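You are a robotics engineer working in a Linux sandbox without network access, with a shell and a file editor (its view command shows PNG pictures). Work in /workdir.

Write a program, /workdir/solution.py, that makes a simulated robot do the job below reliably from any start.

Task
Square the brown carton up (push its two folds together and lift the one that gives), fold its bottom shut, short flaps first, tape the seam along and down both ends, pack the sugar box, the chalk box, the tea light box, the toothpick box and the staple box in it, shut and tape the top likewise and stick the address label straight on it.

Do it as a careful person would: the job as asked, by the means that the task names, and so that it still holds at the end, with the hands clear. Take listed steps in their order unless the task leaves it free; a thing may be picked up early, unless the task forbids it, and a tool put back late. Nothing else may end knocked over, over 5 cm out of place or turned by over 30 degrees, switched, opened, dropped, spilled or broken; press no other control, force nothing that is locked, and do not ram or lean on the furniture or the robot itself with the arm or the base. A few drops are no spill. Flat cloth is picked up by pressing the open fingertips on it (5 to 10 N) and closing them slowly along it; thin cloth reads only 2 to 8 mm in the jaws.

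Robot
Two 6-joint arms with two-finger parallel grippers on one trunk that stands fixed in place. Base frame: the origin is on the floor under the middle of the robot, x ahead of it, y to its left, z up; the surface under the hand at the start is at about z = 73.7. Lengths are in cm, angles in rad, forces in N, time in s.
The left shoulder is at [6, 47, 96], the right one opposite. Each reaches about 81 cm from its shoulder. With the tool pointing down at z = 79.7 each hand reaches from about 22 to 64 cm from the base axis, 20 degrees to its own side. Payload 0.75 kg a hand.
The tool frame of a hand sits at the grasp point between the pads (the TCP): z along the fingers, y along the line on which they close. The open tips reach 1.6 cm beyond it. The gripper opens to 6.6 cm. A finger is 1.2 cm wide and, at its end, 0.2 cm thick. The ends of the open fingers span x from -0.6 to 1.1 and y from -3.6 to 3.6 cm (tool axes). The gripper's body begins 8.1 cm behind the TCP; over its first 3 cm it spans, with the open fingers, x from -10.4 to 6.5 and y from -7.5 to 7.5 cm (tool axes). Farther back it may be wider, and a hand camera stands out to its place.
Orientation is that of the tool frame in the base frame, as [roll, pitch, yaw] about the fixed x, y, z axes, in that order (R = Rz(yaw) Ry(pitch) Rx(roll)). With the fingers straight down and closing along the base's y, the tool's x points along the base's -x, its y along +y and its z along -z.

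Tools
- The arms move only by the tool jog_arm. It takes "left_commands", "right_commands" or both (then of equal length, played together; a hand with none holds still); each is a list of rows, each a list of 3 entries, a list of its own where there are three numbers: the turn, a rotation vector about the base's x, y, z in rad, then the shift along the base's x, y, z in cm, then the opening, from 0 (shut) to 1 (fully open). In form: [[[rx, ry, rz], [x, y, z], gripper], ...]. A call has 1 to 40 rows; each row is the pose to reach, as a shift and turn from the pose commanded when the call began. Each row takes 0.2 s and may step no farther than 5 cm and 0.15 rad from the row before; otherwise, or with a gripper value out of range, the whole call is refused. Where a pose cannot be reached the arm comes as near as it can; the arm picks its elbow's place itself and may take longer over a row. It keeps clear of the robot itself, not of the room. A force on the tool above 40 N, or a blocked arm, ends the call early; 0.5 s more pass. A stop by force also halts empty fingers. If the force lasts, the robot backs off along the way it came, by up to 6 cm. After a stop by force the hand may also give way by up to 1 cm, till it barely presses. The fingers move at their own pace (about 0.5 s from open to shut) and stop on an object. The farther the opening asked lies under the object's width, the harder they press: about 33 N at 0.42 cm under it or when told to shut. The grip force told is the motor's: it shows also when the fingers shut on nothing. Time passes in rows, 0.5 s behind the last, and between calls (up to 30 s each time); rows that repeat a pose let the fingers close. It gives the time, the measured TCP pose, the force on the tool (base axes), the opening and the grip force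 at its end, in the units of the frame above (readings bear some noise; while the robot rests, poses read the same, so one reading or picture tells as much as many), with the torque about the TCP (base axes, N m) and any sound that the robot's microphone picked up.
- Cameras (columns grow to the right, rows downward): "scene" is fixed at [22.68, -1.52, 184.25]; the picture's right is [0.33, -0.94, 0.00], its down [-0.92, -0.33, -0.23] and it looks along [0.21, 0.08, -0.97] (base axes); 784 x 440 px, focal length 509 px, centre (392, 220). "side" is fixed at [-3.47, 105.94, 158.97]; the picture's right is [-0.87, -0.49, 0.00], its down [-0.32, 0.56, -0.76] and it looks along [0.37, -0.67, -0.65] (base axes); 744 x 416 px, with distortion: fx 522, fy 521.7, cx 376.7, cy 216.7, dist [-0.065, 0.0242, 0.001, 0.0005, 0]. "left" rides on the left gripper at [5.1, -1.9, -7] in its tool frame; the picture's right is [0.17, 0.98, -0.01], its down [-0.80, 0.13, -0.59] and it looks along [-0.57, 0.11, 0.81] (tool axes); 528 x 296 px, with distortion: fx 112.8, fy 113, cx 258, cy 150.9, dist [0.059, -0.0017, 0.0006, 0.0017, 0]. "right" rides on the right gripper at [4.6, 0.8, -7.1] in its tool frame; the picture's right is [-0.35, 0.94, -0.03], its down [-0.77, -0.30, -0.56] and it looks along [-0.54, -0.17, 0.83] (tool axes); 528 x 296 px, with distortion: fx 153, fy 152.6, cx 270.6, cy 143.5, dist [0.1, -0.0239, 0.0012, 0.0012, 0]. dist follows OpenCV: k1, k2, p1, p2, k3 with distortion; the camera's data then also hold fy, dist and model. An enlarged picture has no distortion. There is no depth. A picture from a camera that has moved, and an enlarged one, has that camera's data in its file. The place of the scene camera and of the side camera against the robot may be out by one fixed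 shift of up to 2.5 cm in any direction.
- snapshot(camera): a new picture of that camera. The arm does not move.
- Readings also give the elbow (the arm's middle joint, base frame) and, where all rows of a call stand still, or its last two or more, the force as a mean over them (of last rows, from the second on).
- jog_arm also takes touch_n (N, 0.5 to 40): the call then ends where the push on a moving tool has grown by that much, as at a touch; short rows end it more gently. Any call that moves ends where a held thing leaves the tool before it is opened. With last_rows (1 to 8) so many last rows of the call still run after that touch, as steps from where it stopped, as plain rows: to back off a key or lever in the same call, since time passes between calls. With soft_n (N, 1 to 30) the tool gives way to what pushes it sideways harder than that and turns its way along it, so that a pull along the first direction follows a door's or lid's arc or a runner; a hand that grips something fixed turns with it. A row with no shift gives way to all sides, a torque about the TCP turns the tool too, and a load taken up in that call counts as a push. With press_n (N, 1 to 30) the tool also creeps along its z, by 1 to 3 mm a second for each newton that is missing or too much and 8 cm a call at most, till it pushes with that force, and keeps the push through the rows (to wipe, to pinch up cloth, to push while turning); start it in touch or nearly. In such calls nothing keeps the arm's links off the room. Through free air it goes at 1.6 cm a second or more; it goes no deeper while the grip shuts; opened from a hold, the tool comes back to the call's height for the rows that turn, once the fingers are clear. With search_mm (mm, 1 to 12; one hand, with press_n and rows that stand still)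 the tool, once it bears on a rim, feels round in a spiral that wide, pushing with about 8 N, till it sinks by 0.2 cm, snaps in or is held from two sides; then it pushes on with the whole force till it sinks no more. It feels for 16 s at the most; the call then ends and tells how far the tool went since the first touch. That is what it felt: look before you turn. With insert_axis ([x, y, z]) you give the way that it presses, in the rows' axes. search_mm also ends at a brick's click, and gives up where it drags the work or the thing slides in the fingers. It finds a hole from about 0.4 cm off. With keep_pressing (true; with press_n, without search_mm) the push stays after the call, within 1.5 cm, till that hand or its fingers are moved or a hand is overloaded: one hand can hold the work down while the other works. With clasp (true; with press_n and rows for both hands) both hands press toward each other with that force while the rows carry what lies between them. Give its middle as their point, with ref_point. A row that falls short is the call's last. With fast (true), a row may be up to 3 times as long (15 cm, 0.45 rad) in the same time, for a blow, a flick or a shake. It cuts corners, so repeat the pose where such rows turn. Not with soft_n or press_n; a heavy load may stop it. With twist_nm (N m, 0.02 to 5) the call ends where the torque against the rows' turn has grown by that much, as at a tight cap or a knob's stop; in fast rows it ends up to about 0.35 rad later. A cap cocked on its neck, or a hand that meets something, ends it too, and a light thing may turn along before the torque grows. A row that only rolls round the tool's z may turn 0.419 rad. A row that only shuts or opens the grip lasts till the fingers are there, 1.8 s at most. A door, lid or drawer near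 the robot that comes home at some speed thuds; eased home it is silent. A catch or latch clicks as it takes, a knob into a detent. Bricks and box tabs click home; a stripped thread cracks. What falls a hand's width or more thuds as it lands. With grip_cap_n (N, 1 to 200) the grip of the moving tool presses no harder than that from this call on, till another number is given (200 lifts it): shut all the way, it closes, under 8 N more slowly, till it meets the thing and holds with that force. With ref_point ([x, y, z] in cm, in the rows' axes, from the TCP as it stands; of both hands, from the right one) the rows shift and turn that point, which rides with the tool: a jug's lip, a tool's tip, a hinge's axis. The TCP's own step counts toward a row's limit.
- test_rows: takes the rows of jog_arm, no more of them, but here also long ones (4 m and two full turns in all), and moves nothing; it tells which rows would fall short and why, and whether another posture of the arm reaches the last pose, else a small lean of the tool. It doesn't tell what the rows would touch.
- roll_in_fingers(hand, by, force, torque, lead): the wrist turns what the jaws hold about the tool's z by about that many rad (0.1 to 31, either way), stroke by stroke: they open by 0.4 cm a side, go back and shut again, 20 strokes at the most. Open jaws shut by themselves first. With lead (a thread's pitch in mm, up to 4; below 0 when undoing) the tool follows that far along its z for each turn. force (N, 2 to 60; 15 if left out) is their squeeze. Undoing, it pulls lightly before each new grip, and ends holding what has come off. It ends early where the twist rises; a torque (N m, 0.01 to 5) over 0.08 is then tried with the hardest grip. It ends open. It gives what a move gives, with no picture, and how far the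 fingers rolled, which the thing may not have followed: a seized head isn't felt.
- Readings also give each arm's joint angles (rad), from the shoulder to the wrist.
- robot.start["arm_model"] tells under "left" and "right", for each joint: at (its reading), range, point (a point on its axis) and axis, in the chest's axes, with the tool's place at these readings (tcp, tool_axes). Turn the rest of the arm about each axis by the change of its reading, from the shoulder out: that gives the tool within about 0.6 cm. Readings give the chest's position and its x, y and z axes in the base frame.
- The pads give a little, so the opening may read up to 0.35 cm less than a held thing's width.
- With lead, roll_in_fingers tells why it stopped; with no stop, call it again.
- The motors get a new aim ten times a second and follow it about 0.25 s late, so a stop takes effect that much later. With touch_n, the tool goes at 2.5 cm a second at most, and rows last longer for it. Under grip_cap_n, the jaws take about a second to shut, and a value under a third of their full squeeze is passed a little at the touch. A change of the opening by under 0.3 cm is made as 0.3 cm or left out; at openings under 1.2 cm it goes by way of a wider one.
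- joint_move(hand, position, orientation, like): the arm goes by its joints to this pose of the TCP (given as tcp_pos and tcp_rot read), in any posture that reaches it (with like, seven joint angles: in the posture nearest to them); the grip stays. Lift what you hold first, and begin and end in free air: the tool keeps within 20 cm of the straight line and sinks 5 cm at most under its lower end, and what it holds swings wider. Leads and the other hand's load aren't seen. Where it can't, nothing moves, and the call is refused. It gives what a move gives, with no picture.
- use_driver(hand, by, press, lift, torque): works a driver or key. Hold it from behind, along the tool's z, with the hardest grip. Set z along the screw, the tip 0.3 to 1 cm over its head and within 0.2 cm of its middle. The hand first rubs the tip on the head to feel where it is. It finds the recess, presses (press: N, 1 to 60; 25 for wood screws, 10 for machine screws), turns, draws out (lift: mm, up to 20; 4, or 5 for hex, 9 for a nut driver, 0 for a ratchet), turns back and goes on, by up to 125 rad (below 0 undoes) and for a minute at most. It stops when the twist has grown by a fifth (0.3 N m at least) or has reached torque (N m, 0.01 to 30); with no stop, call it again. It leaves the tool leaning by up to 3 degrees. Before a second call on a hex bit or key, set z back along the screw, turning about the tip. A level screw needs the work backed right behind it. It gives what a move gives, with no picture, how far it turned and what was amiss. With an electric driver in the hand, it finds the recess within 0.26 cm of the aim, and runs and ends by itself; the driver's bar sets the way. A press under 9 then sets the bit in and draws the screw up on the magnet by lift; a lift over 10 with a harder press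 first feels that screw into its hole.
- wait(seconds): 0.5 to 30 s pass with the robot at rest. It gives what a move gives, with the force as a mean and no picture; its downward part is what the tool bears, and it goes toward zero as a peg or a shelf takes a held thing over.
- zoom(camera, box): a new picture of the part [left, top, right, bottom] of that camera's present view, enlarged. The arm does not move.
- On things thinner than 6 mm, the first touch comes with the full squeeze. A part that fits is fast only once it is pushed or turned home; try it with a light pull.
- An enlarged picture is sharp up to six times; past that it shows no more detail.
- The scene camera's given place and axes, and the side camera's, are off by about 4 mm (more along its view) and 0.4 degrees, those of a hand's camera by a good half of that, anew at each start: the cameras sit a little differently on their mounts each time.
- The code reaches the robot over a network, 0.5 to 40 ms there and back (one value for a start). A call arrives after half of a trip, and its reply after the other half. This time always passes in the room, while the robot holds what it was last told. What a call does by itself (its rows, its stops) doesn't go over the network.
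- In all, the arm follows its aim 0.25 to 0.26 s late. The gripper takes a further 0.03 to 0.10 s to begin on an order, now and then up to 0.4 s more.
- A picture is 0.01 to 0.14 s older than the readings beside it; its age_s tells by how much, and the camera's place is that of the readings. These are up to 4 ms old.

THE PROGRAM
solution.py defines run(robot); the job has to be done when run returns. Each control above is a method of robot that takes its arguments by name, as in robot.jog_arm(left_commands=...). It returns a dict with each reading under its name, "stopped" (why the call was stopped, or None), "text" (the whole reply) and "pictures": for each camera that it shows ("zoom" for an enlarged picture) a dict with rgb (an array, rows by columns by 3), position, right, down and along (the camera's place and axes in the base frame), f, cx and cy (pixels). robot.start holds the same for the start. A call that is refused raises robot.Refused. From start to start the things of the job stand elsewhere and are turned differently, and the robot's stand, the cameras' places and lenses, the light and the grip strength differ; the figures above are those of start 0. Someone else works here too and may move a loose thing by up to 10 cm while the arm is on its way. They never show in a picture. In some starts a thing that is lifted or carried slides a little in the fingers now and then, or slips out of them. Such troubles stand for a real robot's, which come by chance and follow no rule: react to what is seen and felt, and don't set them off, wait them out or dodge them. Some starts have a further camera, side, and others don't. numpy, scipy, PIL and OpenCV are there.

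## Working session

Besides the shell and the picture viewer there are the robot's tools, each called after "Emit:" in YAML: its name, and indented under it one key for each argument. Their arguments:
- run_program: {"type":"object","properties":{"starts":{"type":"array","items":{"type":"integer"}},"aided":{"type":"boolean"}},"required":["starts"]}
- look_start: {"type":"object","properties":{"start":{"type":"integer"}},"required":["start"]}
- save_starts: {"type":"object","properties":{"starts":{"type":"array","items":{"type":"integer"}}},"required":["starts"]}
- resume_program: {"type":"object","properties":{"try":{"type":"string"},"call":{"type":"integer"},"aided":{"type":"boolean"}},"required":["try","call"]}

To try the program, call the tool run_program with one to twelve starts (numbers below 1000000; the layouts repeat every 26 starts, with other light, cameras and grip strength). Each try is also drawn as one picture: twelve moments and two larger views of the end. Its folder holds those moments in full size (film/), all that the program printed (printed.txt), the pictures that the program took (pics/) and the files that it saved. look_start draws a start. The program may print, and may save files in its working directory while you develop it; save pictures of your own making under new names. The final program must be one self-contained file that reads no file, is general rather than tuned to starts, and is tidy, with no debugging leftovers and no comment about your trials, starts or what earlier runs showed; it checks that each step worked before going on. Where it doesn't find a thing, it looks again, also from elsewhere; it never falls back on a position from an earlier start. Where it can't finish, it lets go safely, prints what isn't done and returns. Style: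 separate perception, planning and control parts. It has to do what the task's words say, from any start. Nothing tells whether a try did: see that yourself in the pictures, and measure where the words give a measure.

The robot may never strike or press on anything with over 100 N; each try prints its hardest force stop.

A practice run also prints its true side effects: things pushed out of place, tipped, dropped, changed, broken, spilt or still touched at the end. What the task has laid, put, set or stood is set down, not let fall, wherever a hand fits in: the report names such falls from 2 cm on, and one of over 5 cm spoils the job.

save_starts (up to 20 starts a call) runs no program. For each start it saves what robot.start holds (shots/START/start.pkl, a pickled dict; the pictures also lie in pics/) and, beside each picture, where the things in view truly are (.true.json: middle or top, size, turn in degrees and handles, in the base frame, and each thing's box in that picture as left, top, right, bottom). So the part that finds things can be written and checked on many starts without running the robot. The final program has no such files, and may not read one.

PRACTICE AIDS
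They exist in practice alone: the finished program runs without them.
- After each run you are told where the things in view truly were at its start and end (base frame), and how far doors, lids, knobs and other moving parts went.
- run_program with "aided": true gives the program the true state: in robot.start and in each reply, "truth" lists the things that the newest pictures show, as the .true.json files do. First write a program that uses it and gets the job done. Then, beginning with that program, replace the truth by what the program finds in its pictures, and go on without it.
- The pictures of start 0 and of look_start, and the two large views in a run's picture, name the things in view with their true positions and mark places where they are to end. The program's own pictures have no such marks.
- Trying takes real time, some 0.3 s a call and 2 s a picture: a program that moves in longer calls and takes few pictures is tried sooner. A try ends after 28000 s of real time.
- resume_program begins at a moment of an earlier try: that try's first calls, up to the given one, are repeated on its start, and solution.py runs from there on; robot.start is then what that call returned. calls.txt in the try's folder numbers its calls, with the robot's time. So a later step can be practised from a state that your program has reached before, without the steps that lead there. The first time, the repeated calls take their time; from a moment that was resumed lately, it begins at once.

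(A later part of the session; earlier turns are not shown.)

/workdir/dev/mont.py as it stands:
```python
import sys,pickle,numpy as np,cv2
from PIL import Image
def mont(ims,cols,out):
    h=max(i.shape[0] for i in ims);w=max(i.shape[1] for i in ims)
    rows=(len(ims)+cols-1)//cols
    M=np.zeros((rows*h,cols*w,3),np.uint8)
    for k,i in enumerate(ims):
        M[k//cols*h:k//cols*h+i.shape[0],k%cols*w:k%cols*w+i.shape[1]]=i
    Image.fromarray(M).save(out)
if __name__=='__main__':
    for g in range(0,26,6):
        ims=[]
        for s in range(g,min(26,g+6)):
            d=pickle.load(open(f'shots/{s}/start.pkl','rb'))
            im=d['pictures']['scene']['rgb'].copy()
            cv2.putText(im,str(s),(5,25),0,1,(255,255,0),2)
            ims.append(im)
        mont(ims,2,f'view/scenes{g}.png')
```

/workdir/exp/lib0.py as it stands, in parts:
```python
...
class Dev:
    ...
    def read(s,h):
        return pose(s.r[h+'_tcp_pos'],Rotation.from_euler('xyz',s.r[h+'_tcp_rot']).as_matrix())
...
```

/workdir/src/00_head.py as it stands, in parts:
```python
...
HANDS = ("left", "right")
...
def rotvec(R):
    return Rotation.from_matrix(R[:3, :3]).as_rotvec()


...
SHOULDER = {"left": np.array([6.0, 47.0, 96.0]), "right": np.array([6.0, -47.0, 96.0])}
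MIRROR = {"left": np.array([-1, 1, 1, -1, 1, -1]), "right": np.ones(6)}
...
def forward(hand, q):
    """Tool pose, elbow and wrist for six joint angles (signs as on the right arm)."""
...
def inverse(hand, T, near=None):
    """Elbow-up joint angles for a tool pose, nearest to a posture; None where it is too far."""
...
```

```bash
cd /workdir && cat > dev/fitj.py <<'E'
import sys,pickle,glob
exec(open('/workdir/src/00_head.py').read())
np.set_printoptions(precision=2,suppress=True,linewidth=170)
def jac(h,q):
    T0=forward(h,q)[0];J=np.zeros((6,6))
    for j in range(6):
        T=forward(h,q+np.eye(6)[j]*1e-5)[0];J[:3,j]=(T[:3,3]-T0[:3,3])*1e3;J[3:,j]=rotvec(T[:3,:3]@T0[:3,:3].T)*1e5
    return J
for run in sorted(glob.glob('runs/*/data.pkl')):
  D=pickle.load(open(run,'rb'))
  for h in HANDS:
    E=[];S=[];TT=[];Q=[]
    for x in D:
        q=np.delete(x['r'][h+'_joint angles'],2)*MIRROR[h]
        qc=inverse(h,x['cmd'][h],q);qp=inverse(h,x['prev'][h],q)
        E.append(qc-q);S.append(qc-qp);Q.append(q)
        TT.append(-jac(h,q).T@np.r_[x['r'][h+'_force'],x['r'][h+'_torque']])
    E,S,TT,Q=map(np.array,(E,S,TT,Q))
    print(run,h)
    for j in range(6):
        p=S[:,j]>0.02;n=S[:,j]<-0.02
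        k=np.polyfit(E[:,j],TT[:,j],1)
        print(' j',j,'mrad pos %.1f+-%.1f neg %.1f+-%.1f'%(E[p,j].mean()*1e3,E[p,j].std()*1e3,E[n,j].mean()*1e3,E[n,j].std()*1e3),'k',k,'res %.2f'%np.std(np.polyval(k,E[:,j])-TT[:,j]))
    if h=='right':
        reach=np.array([np.hypot(*(forward(h,q)[2]-SHOULDER[h])[:2]) for q in Q]);o=np.argsort(reach)
        print(np.c_[reach,S[:,1]*1e3,E[:,1]*1e3,S[:,2]*1e3,E[:,2]*1e3][o].T.round().astype(int))
E
python3 dev/fitj.py
```

```text
runs/014_start3/data.pkl left
 j 0 mrad pos -9.0+-27.8 neg -84.4+-147.9 k [1.56 0.03] res 0.82
 j 1 mrad pos -51.2+-260.2 neg -190.0+-242.5 k [ 0.21 -0.24] res 0.67
 j 2 mrad pos 66.3+-142.3 neg 174.2+-494.6 k [ 0.03 -0.03] res 1.42
 j 3 mrad pos 171.2+-391.8 neg 228.5+-506.6 k [ 0.16 -0.03] res 0.20
 j 4 mrad pos -41.4+-122.1 neg 9.7+-29.4 k [1.27 0.06] res 1.06
 j 5 mrad pos 10.4+-78.7 neg -239.4+-485.9 k [-0.01  0.  ] res 0.03
runs/014_start3/data.pkl right
 j 0 mrad pos 21.6+-101.5 neg -76.5+-129.1 k [ 0.45 -0.03] res 0.36
 j 1 mrad pos -21.9+-73.4 neg -61.8+-80.9 k [ 0.71 -0.13] res 0.61
 j 2 mrad pos 21.4+-47.4 neg 22.2+-131.6 k [ 0.57 -0.19] res 1.02
 j 3 mrad pos 229.1+-435.4 neg -142.2+-430.5 k [-0.01  0.03] res 0.13
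 j 4 mrad pos 16.1+-286.6 neg -143.8+-222.5 k [ 0.15 -0.1 ] res 0.66
 j 5 mrad pos 121.6+-540.7 neg -45.4+-102.9 k [ 0.01 -0.01] res 0.04
[[  25   26   30   31   31   31   31   31   31   32   33   33   35   36   36   37   38   38   40   40   42   42   51   53]
 [ -52  -72   -6   61  -72  111   16   57   26  -75  -33   62   58   38    6  114   56   24   40   20   74   64  210  254]
 [ -16  -20  -24 -177 -223  180   -2   -8   -3  -27  -23   -1   -5  -56  -17   -2   -8   -9 -121 -110   -8  -11   -5   -7]
 [  93    5  -60  -34   35  -97   -7   78   13  153    3  -72   27  -59   -7  -88  -89   15  -70  -11 -158   47 -366 -415]
 [  -4    1  -12  137  127 -198   -9    1    3    6  -11  -18    1   46  -10  -18  -14    2  366  281  -11   -2  -17  -16]]
runs/014_start8/data.pkl left
 j 0 mrad pos 13.9+-22.2 neg -44.5+-144.2 k [ 1.83 -0.04] res 0.50
 j 1 mrad pos 17.6+-104.8 neg -112.8+-171.8 k [ 0.44 -0.27] res 0.50
 j 2 mrad pos 61.1+-140.2 neg 11.7+-197.1 k [ 1.2  -0.21] res 1.36
 j 3 mrad pos 128.6+-348.4 neg 75.7+-217.0 k [ 0.32 -0.07] res 0.21
 j 4 mrad pos -50.1+-144.2 neg -33.7+-74.6 k [ 0.23 -0.01] res 0.97
 j 5 mrad pos 16.8+-100.4 neg -107.1+-395.6 k [-0.    0.01] res 0.03
runs/014_start8/data.pkl right
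 j 0 mrad pos -19.8+-183.7 neg -167.3+-256.2 k [-0.08 -0.09] res 0.32
 j 1 mrad pos 7.9+-90.3 neg -61.6+-84.5 k [ 1.64 -0.27] res 0.63
 j 2 mrad pos 20.9+-51.2 neg 5.0+-104.0 k [-2.66 -0.11] res 1.05
 j 3 mrad pos 250.3+-485.3 neg -60.4+-431.0 k [ 0.05 -0.03] res 0.19
 j 4 mrad pos 168.6+-262.6 neg -105.6+-239.2 k [ 0.39 -0.12] res 0.61
 j 5 mrad pos -161.5+-736.5 neg -180.4+-468.6 k [-0.01 -0.  ] res 0.03
[[  25   25   27   30   31   31   31   31   31   31   31   32   33   33   35   36   37   38   38   39   41   42   51   53]
 [ -52  -72   20   -6   16   40  -72   61  111   57   26  -75  -33   62   58    6  114   56   24   38   74   64  210  254]
 [ -16  -16  235  -24   -4   48 -230 -184  173   -4    2  -22  -24   -1   -5  -19  -11   -6  -12 -100   -4   -2    0   -3]
 [  93    5  -11  -60   -7  -70   35  -34  -97   78   13  153    3  -72   27   -7  -88  -89   15  -59 -158   47 -366 -415]
 [ -10   -1 -211  -14   -9  -46  135  145 -190    0   -2    1  -11  -15    3   -9   -1   -8    6  242  -16   -3  -25  -16]]
```

```bash
cd /workdir && ls -la . src exp dev runs
```

```text
.:
total 60
drwxr-xr-x 11 agent agent  4096 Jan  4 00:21 .
drwxr-xr-x 22 root  root   4096 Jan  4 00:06 ..
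drwxr-xr-x  2 agent agent  4096 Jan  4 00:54 __pycache__
drwxr-xr-x  2 agent agent  4096 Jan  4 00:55 dev
drwxr-xr-x  2 agent agent  4096 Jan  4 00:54 exp
drwxr-xr-x  2 agent agent  4096 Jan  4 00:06 pics
drwxr-xr-x 15 agent agent  4096 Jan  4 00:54 runs
drwxr-xr-x 28 agent agent  4096 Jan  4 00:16 shots
-rw-r--r--  1 agent agent 11767 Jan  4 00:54 solution.py
drwxr-xr-x  2 agent agent  4096 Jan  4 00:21 src
drwxr-xr-x  3 agent agent  4096 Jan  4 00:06 start0
drwxr-xr-x  2 agent agent  4096 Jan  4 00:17 view

dev:
total 28
drwxr-xr-x  2 agent agent 4096 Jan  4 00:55 .
drwxr-xr-x 11 agent agent 4096 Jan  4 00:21 ..
-rw-r--r--  1 agent agent 1285 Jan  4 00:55 fitj.py
-rwxr-xr-x  1 agent agent   98 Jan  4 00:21 l.sh
-rw-r--r--  1 agent agent  708 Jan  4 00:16 mont.py
-rwxr-xr-x  1 agent agent 1211 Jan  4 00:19 v.py
-rwxr-xr-x  1 agent agent  151 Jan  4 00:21 x.sh

exp:
total 56
drwxr-xr-x  2 agent agent 4096 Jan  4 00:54 .
drwxr-xr-x 11 agent agent 4096 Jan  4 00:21 ..
-rw-r--r--  1 agent agent  950 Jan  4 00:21 e1.py
-rw-r--r--  1 agent agent 1338 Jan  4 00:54 e10.py
-rw-r--r--  1 agent agent  768 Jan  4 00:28 e2.py
-rw-r--r--  1 agent agent  658 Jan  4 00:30 e3.py
-rw-r--r--  1 agent agent  460 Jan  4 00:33 e4.py
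-rw-r--r--  1 agent agent  892 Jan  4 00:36 e5.py
-rw-r--r--  1 agent agent  941 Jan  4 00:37 e6.py
-rw-r--r--  1 agent agent  703 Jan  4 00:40 e7.py
-rw-r--r--  1 agent agent  725 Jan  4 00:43 e8.py
-rw-r--r--  1 agent agent 1255 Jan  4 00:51 e9.py
-rw-r--r--  1 agent agent 7037 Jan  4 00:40 lib0.py

runs:
total 60
drwxr-xr-x 15 agent agent 4096 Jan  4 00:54 .
drwxr-xr-x 11 agent agent 4096 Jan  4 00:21 ..
drwxr-xr-x  4 agent agent 4096 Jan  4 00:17 003_start0
drwxr-xr-x  4 agent agent 4096 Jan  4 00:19 004_start0
drwxr-xr-x  4 agent agent 4096 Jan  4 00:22 005_start0
drwxr-xr-x  4 agent agent 4096 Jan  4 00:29 006_start8
drwxr-xr-x  4 agent agent 4096 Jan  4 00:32 007_start8
drwxr-xr-x  4 agent agent 4096 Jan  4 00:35 008_start8
drwxr-xr-x  4 agent agent 4096 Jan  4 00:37 009_start8
drwxr-xr-x  4 agent agent 4096 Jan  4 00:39 010_start8
drwxr-xr-x  4 agent agent 4096 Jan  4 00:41 011_start8
drwxr-xr-x  4 agent agent 4096 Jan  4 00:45 012_start8
drwxr-xr-x  4 agent agent 4096 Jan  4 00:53 013_start8
drwxr-xr-x  4 agent agent 4096 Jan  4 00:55 014_start3
drwxr-xr-x  4 agent agent 4096 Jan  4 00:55 014_start8

src:
total 12
drwxr-xr-x  2 agent agent 4096 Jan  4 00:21 .
drwxr-xr-x 11 agent agent 4096 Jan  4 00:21 ..
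-rw-r--r--  1 agent agent 3392 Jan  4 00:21 00_head.py
```

```bash
cd /workdir && cat src/00_head.py exp/lib0.py dev/x.sh dev/l.sh dev/v.py dev/fitj.py exp/e10.py
```

```text
import numpy as np
import cv2
from scipy import ndimage, optimize
from scipy.spatial.transform import Rotation

X, Y, Z = np.eye(3)
HANDS = ("left", "right")


def unit(v):
    v = np.asarray(v, float)
    return v / np.linalg.norm(v, axis=-1, keepdims=True)


def rot(axis, degrees):
    return Rotation.from_rotvec(unit(axis) * np.radians(degrees)).as_matrix()


def rotvec(R):
    return Rotation.from_matrix(R[:3, :3]).as_rotvec()


def pose(p=(0, 0, 0), R=np.eye(3)):
    T = np.eye(4)
    T[:3, :3], T[:3, 3] = R, p
    return T


def inv(T):
    return pose(-T[:3, :3].T @ T[:3, 3], T[:3, :3].T)


def apply(T, points):
    return np.asarray(points, float) @ T[:3, :3].T + T[:3, 3]


def blend(A, B, s):
    turn = Rotation.from_rotvec(s * rotvec(B[:3, :3] @ A[:3, :3].T)).as_matrix()
    return pose(A[:3, 3] + s * (B[:3, 3] - A[:3, 3]), turn @ A[:3, :3])


def tool_axes(fingers, bracket):
    """Tool orientation from the way the fingers point and the side on which the camera bracket stands out."""
    z = unit(fingers)
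    x = -unit(np.asarray(bracket, float) - z * np.dot(z, bracket))
    return np.column_stack([x, np.cross(z, x), z])


SHOULDER = {"left": np.array([6.0, 47.0, 96.0]), "right": np.array([6.0, -47.0, 96.0])}
MIRROR = {"left": np.array([-1, 1, 1, -1, 1, -1]), "right": np.ones(6)}
UPPER_ARM, FOREARM, HAND_LENGTH = np.array([5.955, 0.0, 30.0]), 30.0, 19.97
JOINT_LOW = np.array([-3.054, -1.815, 0.035, -3.054, -1.832, -3.054])
JOINT_HIGH = np.array([3.054, 1.221, 3.106, 3.054, 2.199, 3.054])
FLANGE = np.array([[0.0, 0, 1], [0, 1, 0], [-1, 0, 0]])


def rx(a):
    return np.array([[1, 0, 0], [0, np.cos(a), -np.sin(a)], [0, np.sin(a), np.cos(a)]])


def ry(a):
    return np.array([[np.cos(a), 0, np.sin(a)], [0, 1, 0], [-np.sin(a), 0, np.cos(a)]])


def rz(a):
    return np.array([[np.cos(a), -np.sin(a), 0], [np.sin(a), np.cos(a), 0], [0, 0, 1]])


def forward(hand, q):
    """Tool pose, elbow and wrist for six joint angles (signs as on the right arm)."""
    elbow = SHOULDER[hand] + rz(q[0]) @ ry(q[1]) @ UPPER_ARM
    R = rz(q[0]) @ ry(q[1] + q[2] - np.pi / 2)
    wrist = elbow + R[:, 0] * FOREARM
    R = R @ rx(q[3]) @ ry(q[4]) @ rx(q[5])
    return pose(wrist + R[:, 0] * HAND_LENGTH, R @ FLANGE), elbow, wrist


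def inverse(hand, T, near=None):
    """Elbow-up joint angles for a tool pose, nearest to a posture; None where it is too far."""
    d = T[:3, 3] - T[:3, 2] * HAND_LENGTH - SHOULDER[hand]
    span, upper = np.linalg.norm(d), np.linalg.norm(UPPER_ARM)
    if not 5 < span < upper + FOREARM:
        return None
    rise = np.arctan2(d[2], np.hypot(d[0], d[1]))
    at_shoulder = np.arccos((upper ** 2 + span ** 2 - FOREARM ** 2) / (2 * upper * span))
    at_wrist = np.arccos((FOREARM ** 2 + span ** 2 - upper ** 2) / (2 * FOREARM * span))
    q0, q1 = np.arctan2(d[1], d[0]), np.arctan2(UPPER_ARM[2], UPPER_ARM[0]) - rise - at_shoulder
    pitch = at_wrist - rise
    W = (rz(q0) @ ry(pitch)).T @ T[:3, :3] @ FLANGE.T
    q3, q4, q5 = np.arctan2(W[1, 0], -W[2, 0]), np.arccos(np.clip(W[0, 0], -1, 1)), np.arctan2(W[0, 1], W[0, 2])
    q = np.array([q0, q1, pitch - q1 + np.pi / 2, q3, q4, q5])
    if near is None:
        return q
    both = np.array([q, q * [1, 1, 1, 1, -1, 1] + [0, 0, 0, np.pi, 0, np.pi]])
    both = near + (both - near + np.pi) % (2 * np.pi) - np.pi
    return both[np.argmin(np.abs(both - near).sum(axis=1))]

import pickle, os
from PIL import Image
np.set_printoptions(precision=2, suppress=True, linewidth=160)
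LOG=open('log.txt','a')
def log(*a):
    print(*a,file=LOG,flush=True)
TIP=np.array([0.25,0,1.6])
def at(tip,R,off=TIP):
    return pose(np.asarray(tip,float)-R@off,R)
class Dev:
    def __init__(s,robot,ck=None):
        s.robot=robot; s.n=0; s.truth={}
        if ck:
            s.__dict__.update(pickle.load(open(ck,'rb')))
        else:
            s.r=robot.start; s.note(s.r)
            s.cmd={h:s.read(h) for h in HANDS}; s.grip={h:1.0 for h in HANDS}
            s.cams={k:{a:b for a,b in v.items() if a!='rgb'}|{'shape':v['rgb'].shape} for k,v in robot.start['pictures'].items()}
            s.t0=dict(s.truth); s.k=0; s.v={}
    def ck(s,name):
        d={k:v for k,v in s.__dict__.items() if k!='robot'}
        d['r']={k:v for k,v in s.r.items() if k!='pictures'}
        pickle.dump(d,open('ck_%d.pkl'%s.n,'wb')); log('CK',name,s.n)
    def note(s,r):
        s.fresh={t['name']:t for t in r.get('truth',[])}
        s.truth.update(s.fresh)
    def call(s,name,**k):
        r=getattr(s.robot,name)(**k); s.n+=1; s.note(r)
        if 'left_tcp_pos' in r: s.r=r
        return r
    def read(s,h):
        return pose(s.r[h+'_tcp_pos'],Rotation.from_euler('xyz',s.r[h+'_tcp_rot']).as_matrix())
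    def q(s,h):
        return np.delete(s.r[h+'_joint angles'],2)*MIRROR[h]
    def jm(s,h,T,q=None):
        k={}
        if q is None: q=inverse(h,T)
        if q is not None: k['like']=np.insert(q*MIRROR[h],2,0).tolist()
        r=s.call('joint_move',hand=h,position=T[:3,3].tolist(),orientation=Rotation.from_matrix(T[:3,:3]).as_euler('xyz').tolist(),**k)
        s.cmd[h]=T.copy(); s.rep(r,[h]); return r
    def rep(s,r,hs):
        for h in hs:
            T=s.read(h)
            log('#%d t%.0f'%(s.n,r['clock']),h[0],'p',T[:3,3],'e',T[:3,3]-s.cmd[h][:3,3],np.degrees(rotvec(T[:3,:3]@s.cmd[h][:3,:3].T)).round(1),'F',r[h+'_force'],'M',r[h+'_torque'],'o',r[h+'_opening'],r[h+'_finger_force'])
        ex=[l for l in r['text'].split('\n') if not l.startswith(('clock','left_','right_','chest','left joints','right joints','stops so far','stopped in'))]
        if ex or r['stopped']: log('   ',(r['stopped'] or '')[:110],ex)
    def follow(s,paths,**o):
        n=max(len(p) for p in paths.values()); r=None
        for a in range(0,n,40):
            k={}
            for h,p in paths.items():
                p=(p+[p[-1]]*n)[a:min(a+40,n)]; C=s.cmd[h]
                k[h+'_commands']=[[rotvec(T[:3,:3]@C[:3,:3].T).tolist(),(T[:3,3]-C[:3,3]).tolist(),float(g)] for T,g in p]
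                s.cmd[h],s.grip[h]=p[-1][0].copy(),p[-1][1]
            r=s.call('jog_arm',**k,**o); s.rep(r,paths)
            if r['stopped'] or 'press_n' in o:
                for h in paths: s.cmd[h]=s.read(h)
                if r['stopped']: break
        return r
    def move(s,left=None,right=None,gl=None,gr=None,v=15,w=35,hold=0,**o):
        tg={h:([T] if isinstance(T,np.ndarray) else T) for h,T in (('left',left),('right',right)) if T is not None}
        gs={'left':gl,'right':gr}
        m=max([len(t) for t in tg.values()]+[1])
        for h in HANDS:
            if gs[h] is not None and h not in tg: tg[h]=[s.cmd[h]]*m
        paths={h:[] for h in tg}; cur={h:s.cmd[h] for h in tg}
        for i in range(m):
            n=1
            for h in tg:
                T=tg[h][i]
                n=max(n,int(np.ceil(max(np.linalg.norm(T[:3,3]-cur[h][:3,3])/(v*.2),np.degrees(np.linalg.norm(rotvec(T[:3,:3]@cur[h][:3,:3].T)))/(w*.2))-1e-6)))
            for h in tg:
                g=s.grip[h] if gs[h] is None else gs[h]
                paths[h]+=[(blend(cur[h],tg[h][i],(j+1)/n),g) for j in range(n)]; cur[h]=tg[h][i]
        for h in tg: paths[h]+=[paths[h][-1]]*hold
        return s.follow(paths,**o)
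    def go(s,h,T=None,g=None,**o):
        return s.move(**{h:T,'g'+h[0]:g},**o)
    def by(s,h,d,**o):
        return s.go(h,pose(d)@s.cmd[h],**o)
    def see(s,name,p=None,size=40,cams=('scene','side')):
        for c in cams:
            if c not in s.cams: continue
            if p is None or c in HANDS: r=s.call('snapshot',camera=c); pic=r['pictures'][c]
            else:
                C=s.cams[c]; d=np.asarray(p)-C['position']; z=d@C['along']
                u,v=C['cx']+C['f']*d@C['right']/z,C['cy']+C['f']*d@C['down']/z; h=C['f']*size/z/2
                H,W=C['shape'][:2]
                r=s.call('zoom',camera=c,box=[int(max(0,u-h)),int(max(0,v-h)),int(min(W,u+h)),int(min(H,v+h))]); pic=r['pictures']['zoom']
            s.k+=1; im=pic['rgb']
            pickle.dump((pic,{k:v for k,v in s.r.items() if k!='pictures'},s.fresh),open('v%03d_%s_%s.pkl'%(s.k,name,c),'wb'))
            if p is not None and c not in HANDS: m=(im.shape[1]-520)//2; im=im[:,m:m+520]
            Image.fromarray(im).save('v%03d_%s_%s.png'%(s.k,name,c))
        log('  see',name,' '.join('%s=%s'%(''.join(w[0] for w in k.split()),v) for k,v in sorted(s.angles().items()) if v and k!='back wall'))
    def angles(s):
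        return {n.replace('brown carton ','').replace(' flap',''):t['now'] for n,t in s.fresh.items() if 'now' in t}
GUN_MID=np.array([9.35,1.75,0]); ROLLER=np.array([23.55,-3.35,0])
def gun_pose(t,R0):
    def res(x):
        R=Rotation.from_rotvec(x[:3]).as_matrix()@R0; p=x[3:]
        yaw=np.degrees(np.arctan2(R[1,0],R[0,0])); h=np.hypot(R[0,0],R[1,0])
        ext=np.abs(R[2])@[30.7,12.5,5.8]
        return np.r_[p-t['handles'][0],p+R@GUN_MID-t['centre'],((yaw-t['yaw']+180)%360-180)*0.1*h*(h>0.4),0.1*(np.degrees(np.arccos(R[2,2]))-t['tilt']),0.7*(ext-np.diff(t['foot_top_z'])),x[:3]*0.05]
    x=optimize.least_squares(res,np.r_[0,0,0,t['handles'][0]]).x
    return pose(x[3:],Rotation.from_rotvec(x[:3]).as_matrix()@R0)
def gun_in_hand(d):
    T=d.read('right'); R0=(T@d.v['H'])[:3,:3] if 'H' in d.v else np.column_stack([T[:3,2],T[:3,1],-T[:3,0]])
    if 'red tape gun' not in d.fresh: log('  no gun truth'); return d.v['H']
    G=gun_pose(d.fresh['red tape gun'],R0); d.v['H']=inv(T)@G
    log('  gun in hand',d.v['H'][:3,3],'e',d.v['H'][:3,0],'n',d.v['H'][:3,1],'roller',apply(G,ROLLER))
    return d.v['H']
def gun_at(roller,travel,lean):
    """lean>0: handle leans toward travel"""
    a=np.radians(lean); e=-Z*np.cos(a)-travel*np.sin(a); n=-travel*np.cos(a)+Z*np.sin(a)
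    return at(roller,np.column_stack([e,n,np.cross(e,n)]),ROLLER)
def flat_frame(d):
    i=d.truth['brown carton inside'];a=np.radians(i['yaw']);u=np.array([np.cos(a),np.sin(a),0]);v=np.cross(Z,u)
    c=np.array(i['top'])+4.45*v+7.5*u; c[2]=d.t0['sugar box']['foot_top_z'][0]
    return pose(c,np.column_stack([v,-u,Z]))
def settle(d,tol=0.15,n=3,**tg):
    for _ in range(n):
        e={h:T[:3,3]-d.read(h)[:3,3] for h,T in tg.items()}
        if max(np.linalg.norm(v) for v in e.values())<tol: break
        d.move(**{h:pose(0.8*e[h])@d.cmd[h] for h in tg})
def carton(d):
    log('   ',{k:(v.get('centre',v.get('top')),v.get('yaw'),v.get('tilt')) for k,v in d.fresh.items() if k in('brown carton','brown carton inside')})
#!/bin/bash
# x.sh expfile : build a dev solution.py
cd /workdir; cat src/00_head.py exp/lib0.py "$@" > solution.py; python3 -m py_compile solution.py
#!/bin/bash
cd /workdir; d=$(ls -d runs/* | tail -1); echo $d; cat $d/log.txt | cut -c1-${1:-260}
#!/usr/bin/env python3
"""v.py [run] pat... : montage of pictures of a run -> view/a.png"""
import sys,glob,os,numpy as np,cv2
from PIL import Image
sys.path.insert(0,os.path.dirname(__file__))
from mont import mont
a=sys.argv[1:]
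cols=2;sc=1.0;gam=1.0;out='a'
run=sorted(glob.glob('/workdir/runs/*'))[-1]
pats=[]
for x in a:
    if x.startswith('c='): cols=int(x[2:])
    elif x.startswith('s='): sc=float(x[2:])
    elif x.startswith('g='): gam=float(x[2:])
    elif x.startswith('o='): out=x[2:]
    elif x.startswith('r='): run=glob.glob('/workdir/runs/%03d_*'%int(x[2:]))[0]
    else: pats.append((run,x))
ims=[]
for run,p in pats:
    fs=sorted(glob.glob(run+'/'+p+'.png'))+sorted(glob.glob(run+'/'+p+'.jpg')) or sorted(glob.glob(run+'/pics/'+p+'*.png'))
    for f in fs:
        im=np.array(Image.open(f).convert('RGB'))
        if gam!=1: im=(255*(im/255.)**gam).astype(np.uint8)
        if sc!=1: im=cv2.resize(im,None,fx=sc,fy=sc,interpolation=cv2.INTER_AREA if sc<1 else cv2.INTER_CUBIC)
        im=np.ascontiguousarray(im)
        cv2.putText(im,os.path.basename(f)[:-4],(3,14),0,0.45,(255,255,0),1)
        ims.append(im)
mont(ims,min(cols,len(ims)),'/workdir/view/%s.png'%out)
print(run,len(ims))
import sys,pickle,glob
exec(open('/workdir/src/00_head.py').read())
np.set_printoptions(precision=2,suppress=True,linewidth=170)
def jac(h,q):
    T0=forward(h,q)[0];J=np.zeros((6,6))
    for j in range(6):
        T=forward(h,q+np.eye(6)[j]*1e-5)[0];J[:3,j]=(T[:3,3]-T0[:3,3])*1e3;J[3:,j]=rotvec(T[:3,:3]@T0[:3,:3].T)*1e5
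    return J
for run in sorted(glob.glob('runs/*/data.pkl')):
  D=pickle.load(open(run,'rb'))
  for h in HANDS:
    E=[];S=[];TT=[];Q=[]
    for x in D:
        q=np.delete(x['r'][h+'_joint angles'],2)*MIRROR[h]
        qc=inverse(h,x['cmd'][h],q);qp=inverse(h,x['prev'][h],q)
        E.append(qc-q);S.append(qc-qp);Q.append(q)
        TT.append(-jac(h,q).T@np.r_[x['r'][h+'_force'],x['r'][h+'_torque']])
    E,S,TT,Q=map(np.array,(E,S,TT,Q))
    print(run,h)
    for j in range(6):
        p=S[:,j]>0.02;n=S[:,j]<-0.02
        k=np.polyfit(E[:,j],TT[:,j],1)
        print(' j',j,'mrad pos %.1f+-%.1f neg %.1f+-%.1f'%(E[p,j].mean()*1e3,E[p,j].std()*1e3,E[n,j].mean()*1e3,E[n,j].std()*1e3),'k',k,'res %.2f'%np.std(np.polyval(k,E[:,j])-TT[:,j]))
    if h=='right':
        reach=np.array([np.hypot(*(forward(h,q)[2]-SHOULDER[h])[:2]) for q in Q]);o=np.argsort(reach)
        print(np.c_[reach,S[:,1]*1e3,E[:,1]*1e3,S[:,2]*1e3,E[:,2]*1e3][o].T.round().astype(int))
def run(robot):
    d=Dev(robot)
    rng=np.random.default_rng(1); data=[]
    for h in HANDS:
        s=1 if h=='left' else -1
        d.jm(h,pose([40,s*22,98],tool_axes([0.2,-s*0.3,-1],[1,-s*0.6,0])))
    for i in range(24):
        tg={}
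        for h in HANDS:
            s=1 if h=='left' else -1
            while True:
                p=[rng.uniform(32,55),s*rng.uniform(13,38),rng.uniform(90,104)]
                z=unit([rng.uniform(-0.2,0.8),-s*rng.uniform(-0.1,1.2),-rng.uniform(0.4,1)])
                T=pose(p,tool_axes(z,[1,-s*0.6,0.7])@rz(rng.uniform(-1,1)))
                q=inverse(h,T)
                if q is not None and np.all(q>JOINT_LOW+0.3) and np.all(q<JOINT_HIGH-0.2) and q[4]>0.5 and abs(q[3])<1.3 and q[2]>0.6: break
            tg[h]=T
        prev={h:blend(d.cmd[h],tg[h],0.8) for h in HANDS}
        d.move(**tg,v=20,w=40,hold=2)
        data.append(dict(cmd=dict(d.cmd),prev=prev,r={k:v for k,v in d.r.items() if k not in('pictures','truth')}))
        if i%2==0: d.see('c',None,0,('left','right'))
    pickle.dump(data,open('data.pkl','wb'))
    for h in HANDS:
        s=1 if h=='left' else -1
        d.jm(h,pose([8,s*80,108],tool_axes(-Z,s*Y)))
    d.see('clear',None,0)
    F=flat_frame(d)
    for y in (40,22,5,-12,-28,-45): d.see('z',apply(F,[5 if y>10 else 0,y,0]),40 if y>10 else 32,('scene',))
```

```bash
cd /workdir && grep -n -i "short\|reach" runs/014_start8/log.txt | cut -c1-400 | head -5; python3 -c "
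import json,glob
f=glob.glob('shots/8/pics/*scene*.true.json')[0]
d=json.load(open(f))
for t in (d if isinstance(d,list) else d.get('things',d)): print(t)
"; python3 dev/v.py r=14 c=2 s=1 g=0.7 'v*clear*'; ls runs/014_start8 | head -80 | tr '\n' ' '
```

```text
50:     ["right hand out of reach, approached as far as the arm can: row 4 (row 4: the arm can't take that pose from this posture; short by 0.5 cm and 0.017 rad)"]
54:     ["right hand out of reach, approached as far as the arm can: row 1 (row 1: the arm can't take that pose from this posture; short by 0.7 cm and 0.052 rad)"]
57:     ["right hand out of reach, approached as far as the arm can: row 1 (row 1: the arm can't take that pose from this posture; short by 1.7 cm and 0.122 rad)"]
61:     ["right hand out of reach, approached as far as the arm can: row 1 (row 1: the arm can't take that pose from this posture; short by 0.8 cm and 0.122 rad)"]
{'name': 'brown carton', 'centre': [35.6, 12.9, 73.4], 'size': [21.0, 10.1, 0.4], 'yaw': -95.0, 'tilt': 0, 'foot_top_z': [73.2, 73.5]}
{'name': 'sugar box', 'centre': [36.2, 35.0, 75.0], 'size': [10.5, 5.0, 3.6], 'yaw': 71.0, 'tilt': 0, 'foot_top_z': [73.2, 76.8], 'box': [288, 282, 322, 311]}
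{'name': 'brown carton inside', 'top': [31.1, 13.2, 81.0], 'size': [19.8, 13.8], 'yaw': -95.0}
{'name': 'chalk box', 'centre': [64.1, 14.6, 74.3], 'size': [8.8, 5.2, 2.2], 'yaw': -6.0, 'tilt': 0, 'foot_top_z': [73.2, 75.4], 'box': [310, 143, 341, 183]}
{'name': 'tea light box', 'centre': [54.4, 24.1, 74.9], 'size': [8.2, 4.2, 3.4], 'yaw': -22.0, 'tilt': 0, 'foot_top_z': [73.2, 76.6], 'box': [296, 192, 317, 230]}
{'name': 'toothpick box', 'centre': [67.4, 27.3, 74.9], 'size': [7.0, 4.8, 3.4], 'yaw': 80.0, 'tilt': 0, 'foot_top_z': [73.2, 76.6], 'box': [256, 158, 290, 188]}
{'name': 'staple box', 'centre': [48.9, 48.4, 74.5], 'size': [6.6, 4.0, 2.6], 'yaw': 83.0, 'tilt': 0, 'foot_top_z': [73.2, 75.8], 'box': [206, 263, 236, 290]}
{'name': 'address label', 'centre': [35.0, -40.8, 80.7], 'size': [7.6, 11.4, 0.0], 'yaw': -79.0, 'tilt': 0, 'foot_top_z': [80.6, 80.8], 'box': [556, 127, 611, 176]}
{'name': 'brown carton back bottom flap', 'centre': [25.5, -1.4, 74.3], 'handles': [[22.3, -4.5, 74.3]], 'moves': 'turns', 'axis': [-0.08, -1.0, 0.0], 'pivot': [29.4, -1.7, 74.3], 'now': 0.0, 'shut_open': [90.0, 0.0], 'box': [411, 237, 503, 298]}
{'name': 'brown carton back wall', 'centre': [34.4, -2.1, 74.3], 'moves': 'turns', 'axis': [-1.0, 0.08, 0.0], 'pivot': [33.6, -12.6, 74.1], 'now': 178.0, 'shut_open': [90.0, 0.0], 'box': [392, 213, 491, 270]}
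{'name': 'brown carton front bottom flap', 'centre': [26.7, 13.6, 73.4], 'handles': [[24.0, 17.2, 73.4]], 'moves': 'turns', 'axis': [0.08, 1.0, 0.0], 'pivot': [30.5, 13.3, 73.4], 'now': 0.0, 'shut_open': [90.0, 0.0], 'box': [364, 270, 445, 324]}
{'name': 'brown carton back top flap', 'centre': [43.3, -2.8, 74.3], 'handles': [[46.2, -3.0, 74.3]], 'moves': 'turns', 'axis': [0.08, 1.0, 0.0], 'pivot': [39.4, -2.5, 74.3], 'now': 0.0, 'shut_open': [90.0, 0.0], 'box': [382, 184, 437, 231]}
{'name': 'brown carton left bottom flap', 'centre': [27.3, 16.5, 74.0], 'handles': [[24.2, 14.4, 74.1]], 'moves': 'turns', 'axis': [-0.08, -1.0, 0.03], 'pivot': [31.2, 16.2, 74.0], 'now': 0.0, 'shut_open': [90.0, 0.0], 'box': [351, 269, 421, 323]}
{'name': 'brown carton left wall', 'centre': [35.8, 15.9, 74.0], 'moves': 'turns', 'axis': [-1.0, 0.08, 0.0], 'pivot': [35.2, 8.4, 74.1], 'now': 2.0, 'shut_open': [90.0, 0.0], 'box': [335, 233, 409, 294]}
{'name': 'brown carton front top flap', 'centre': [44.4, 12.2, 73.4], 'handles': [[47.4, 11.9, 73.4]], 'moves': 'turns', 'axis': [-0.08, -1.0, 0.0], 'pivot': [40.6, 12.5, 73.4], 'now': 0.0, 'shut_open': [90.0, 0.0], 'box': [325, 206, 394, 232]}
{'name': 'brown carton left top flap', 'centre': [44.3, 15.2, 74.0], 'handles': [[47.2, 15.0, 74.0]], 'moves': 'turns', 'axis': [0.08, 1.0, -0.03], 'pivot': [40.5, 15.5, 74.0], 'now': 0.0, 'shut_open': [90.0, 0.0], 'box': [325, 207, 392, 257]}
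/workdir/runs/014_start3 2
calls.txt data.pkl film film.png log.txt pics printed.txt solution.py v001_c_left.pkl v001_c_left.png v002_c_right.pkl v002_c_right.png v003_c_left.pkl v003_c_left.png v004_c_right.pkl v004_c_right.png v005_c_left.pkl v005_c_left.png v006_c_right.pkl v006_c_right.png v007_c_left.pkl v007_c_left.png v008_c_right.pkl v008_c_right.png v009_c_left.pkl v009_c_left.png v010_c_right.pkl v010_c_right.png v011_c_left.pkl v011_c_left.png v012_c_right.pkl v012_c_right.png v013_c_left.pkl v013_c_left.png v014_c_right.pkl v014_c_right.png v015_c_left.pkl v015_c_left.png v016_c_right.pkl v016_c_right.png v017_c_left.pkl v017_c_left.png v018_c_right.pkl v018_c_right.png v019_c_left.pkl v019_c_left.png v020_c_right.pkl v020_c_right.png v021_c_left.pkl v021_c_left.png v022_c_right.pkl v022_c_right.png v023_c_left.pkl v023_c_left.png v024_c_right.pkl v024_c_right.png v025_clear_scene.pkl v025_clear_scene.png v026_clear_side.pkl v026_clear_side.png v027_z_scene.pkl v027_z_scene.png v028_z_scene.pkl v028_z_scene.png v029_z_scene.pkl v029_z_scene.png v030_z_scene.pkl v030_z_scene.png v031_z_scene.pkl v031_z_scene.png v032_z_scene.pkl v032_z_scene.png 
```

View /workdir/start0/pics/000_scene.png

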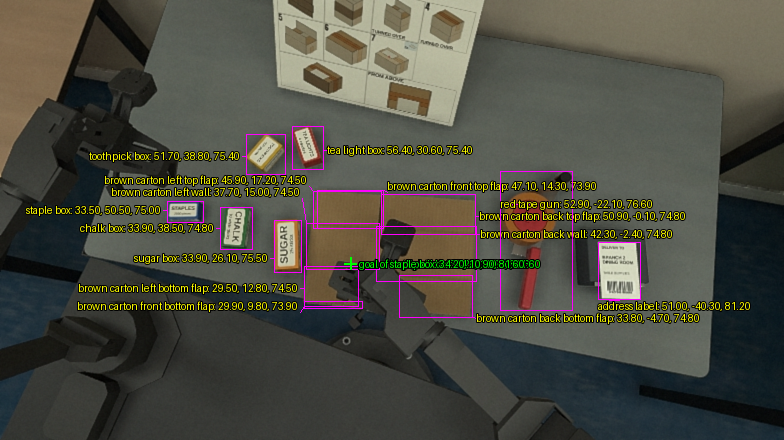

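```bash
cd /workdir && python3 - <<'E'
import pickle,sys
sys.path.insert(0,'dev')
from mont import mont
import numpy as np
ims=[]
for k in ('v025_clear_scene','v026_clear_side','v031_z_scene','v032_z_scene'):
    im=pickle.load(open('runs/014_start8/%s.pkl'%k,'rb'))[0]['rgb']
    ims.append((255*(im/255.)**0.7).astype(np.uint8))
mont(ims,2,'view/a.png')
E
sed -n 44,52p runs/014_start8/log.txt | cut -c1-250
```

```text
#35 t52 r p [ 52.8  -29.74  99.03] e [-0.25  0.02 -0.67] [-0.4  1.1  0.2] F [-8.6, -2.7, -3.2] M [0.09, -0.16, 0.06] o 6.6 0.0
  see c lw=2.0
#38 t56 l p [44.58 26.78 95.98] e [-0.08 -0.16 -1.01] [ 0.6  1.3 -0.1] F [4.5, -1.0, -0.1] M [0.02, 0.02, 0.0] o 6.6 0.1
#38 t56 r p [ 51.   -14.3   94.99] e [-0.26  0.1  -0.41] [-0.8  0.3  0.1] F [0.0, 1.2, 1.9] M [-0.11, -0.08, -0.08] o 6.6 0.0
#39 t58 l p [50.13 19.26 94.96] e [-4.5   6.19 -0.16] [ 11.7 -18.6  -7.2] F [-5.8, 2.0, -0.8] M [0.08, -0.09, 0.08] o 6.6 0.0
#39 t58 r p [ 41.85 -17.32  95.43] e [ 8.01  2.47 -2.64] [-1.5 -3.3 21.7] F [3.4, 2.2, -2.6] M [0.01, 0.05, 0.01] o 6.6 0.1
     ["right hand out of reach, approached as far as the arm can: row 4 (row 4: the arm can't take that pose from this posture; short by 0.5 cm and 0.017 rad)"]
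  see c lw=2.0
#42 t59 l p [49.69 19.35 94.9 ] e [ 0.53  3.18 -6.39] [-24.3  28.3 -29.8] F [6.1, -2.1, -1.1] M [-0.06, 0.06, -0.04] o 6.6 0.1
```

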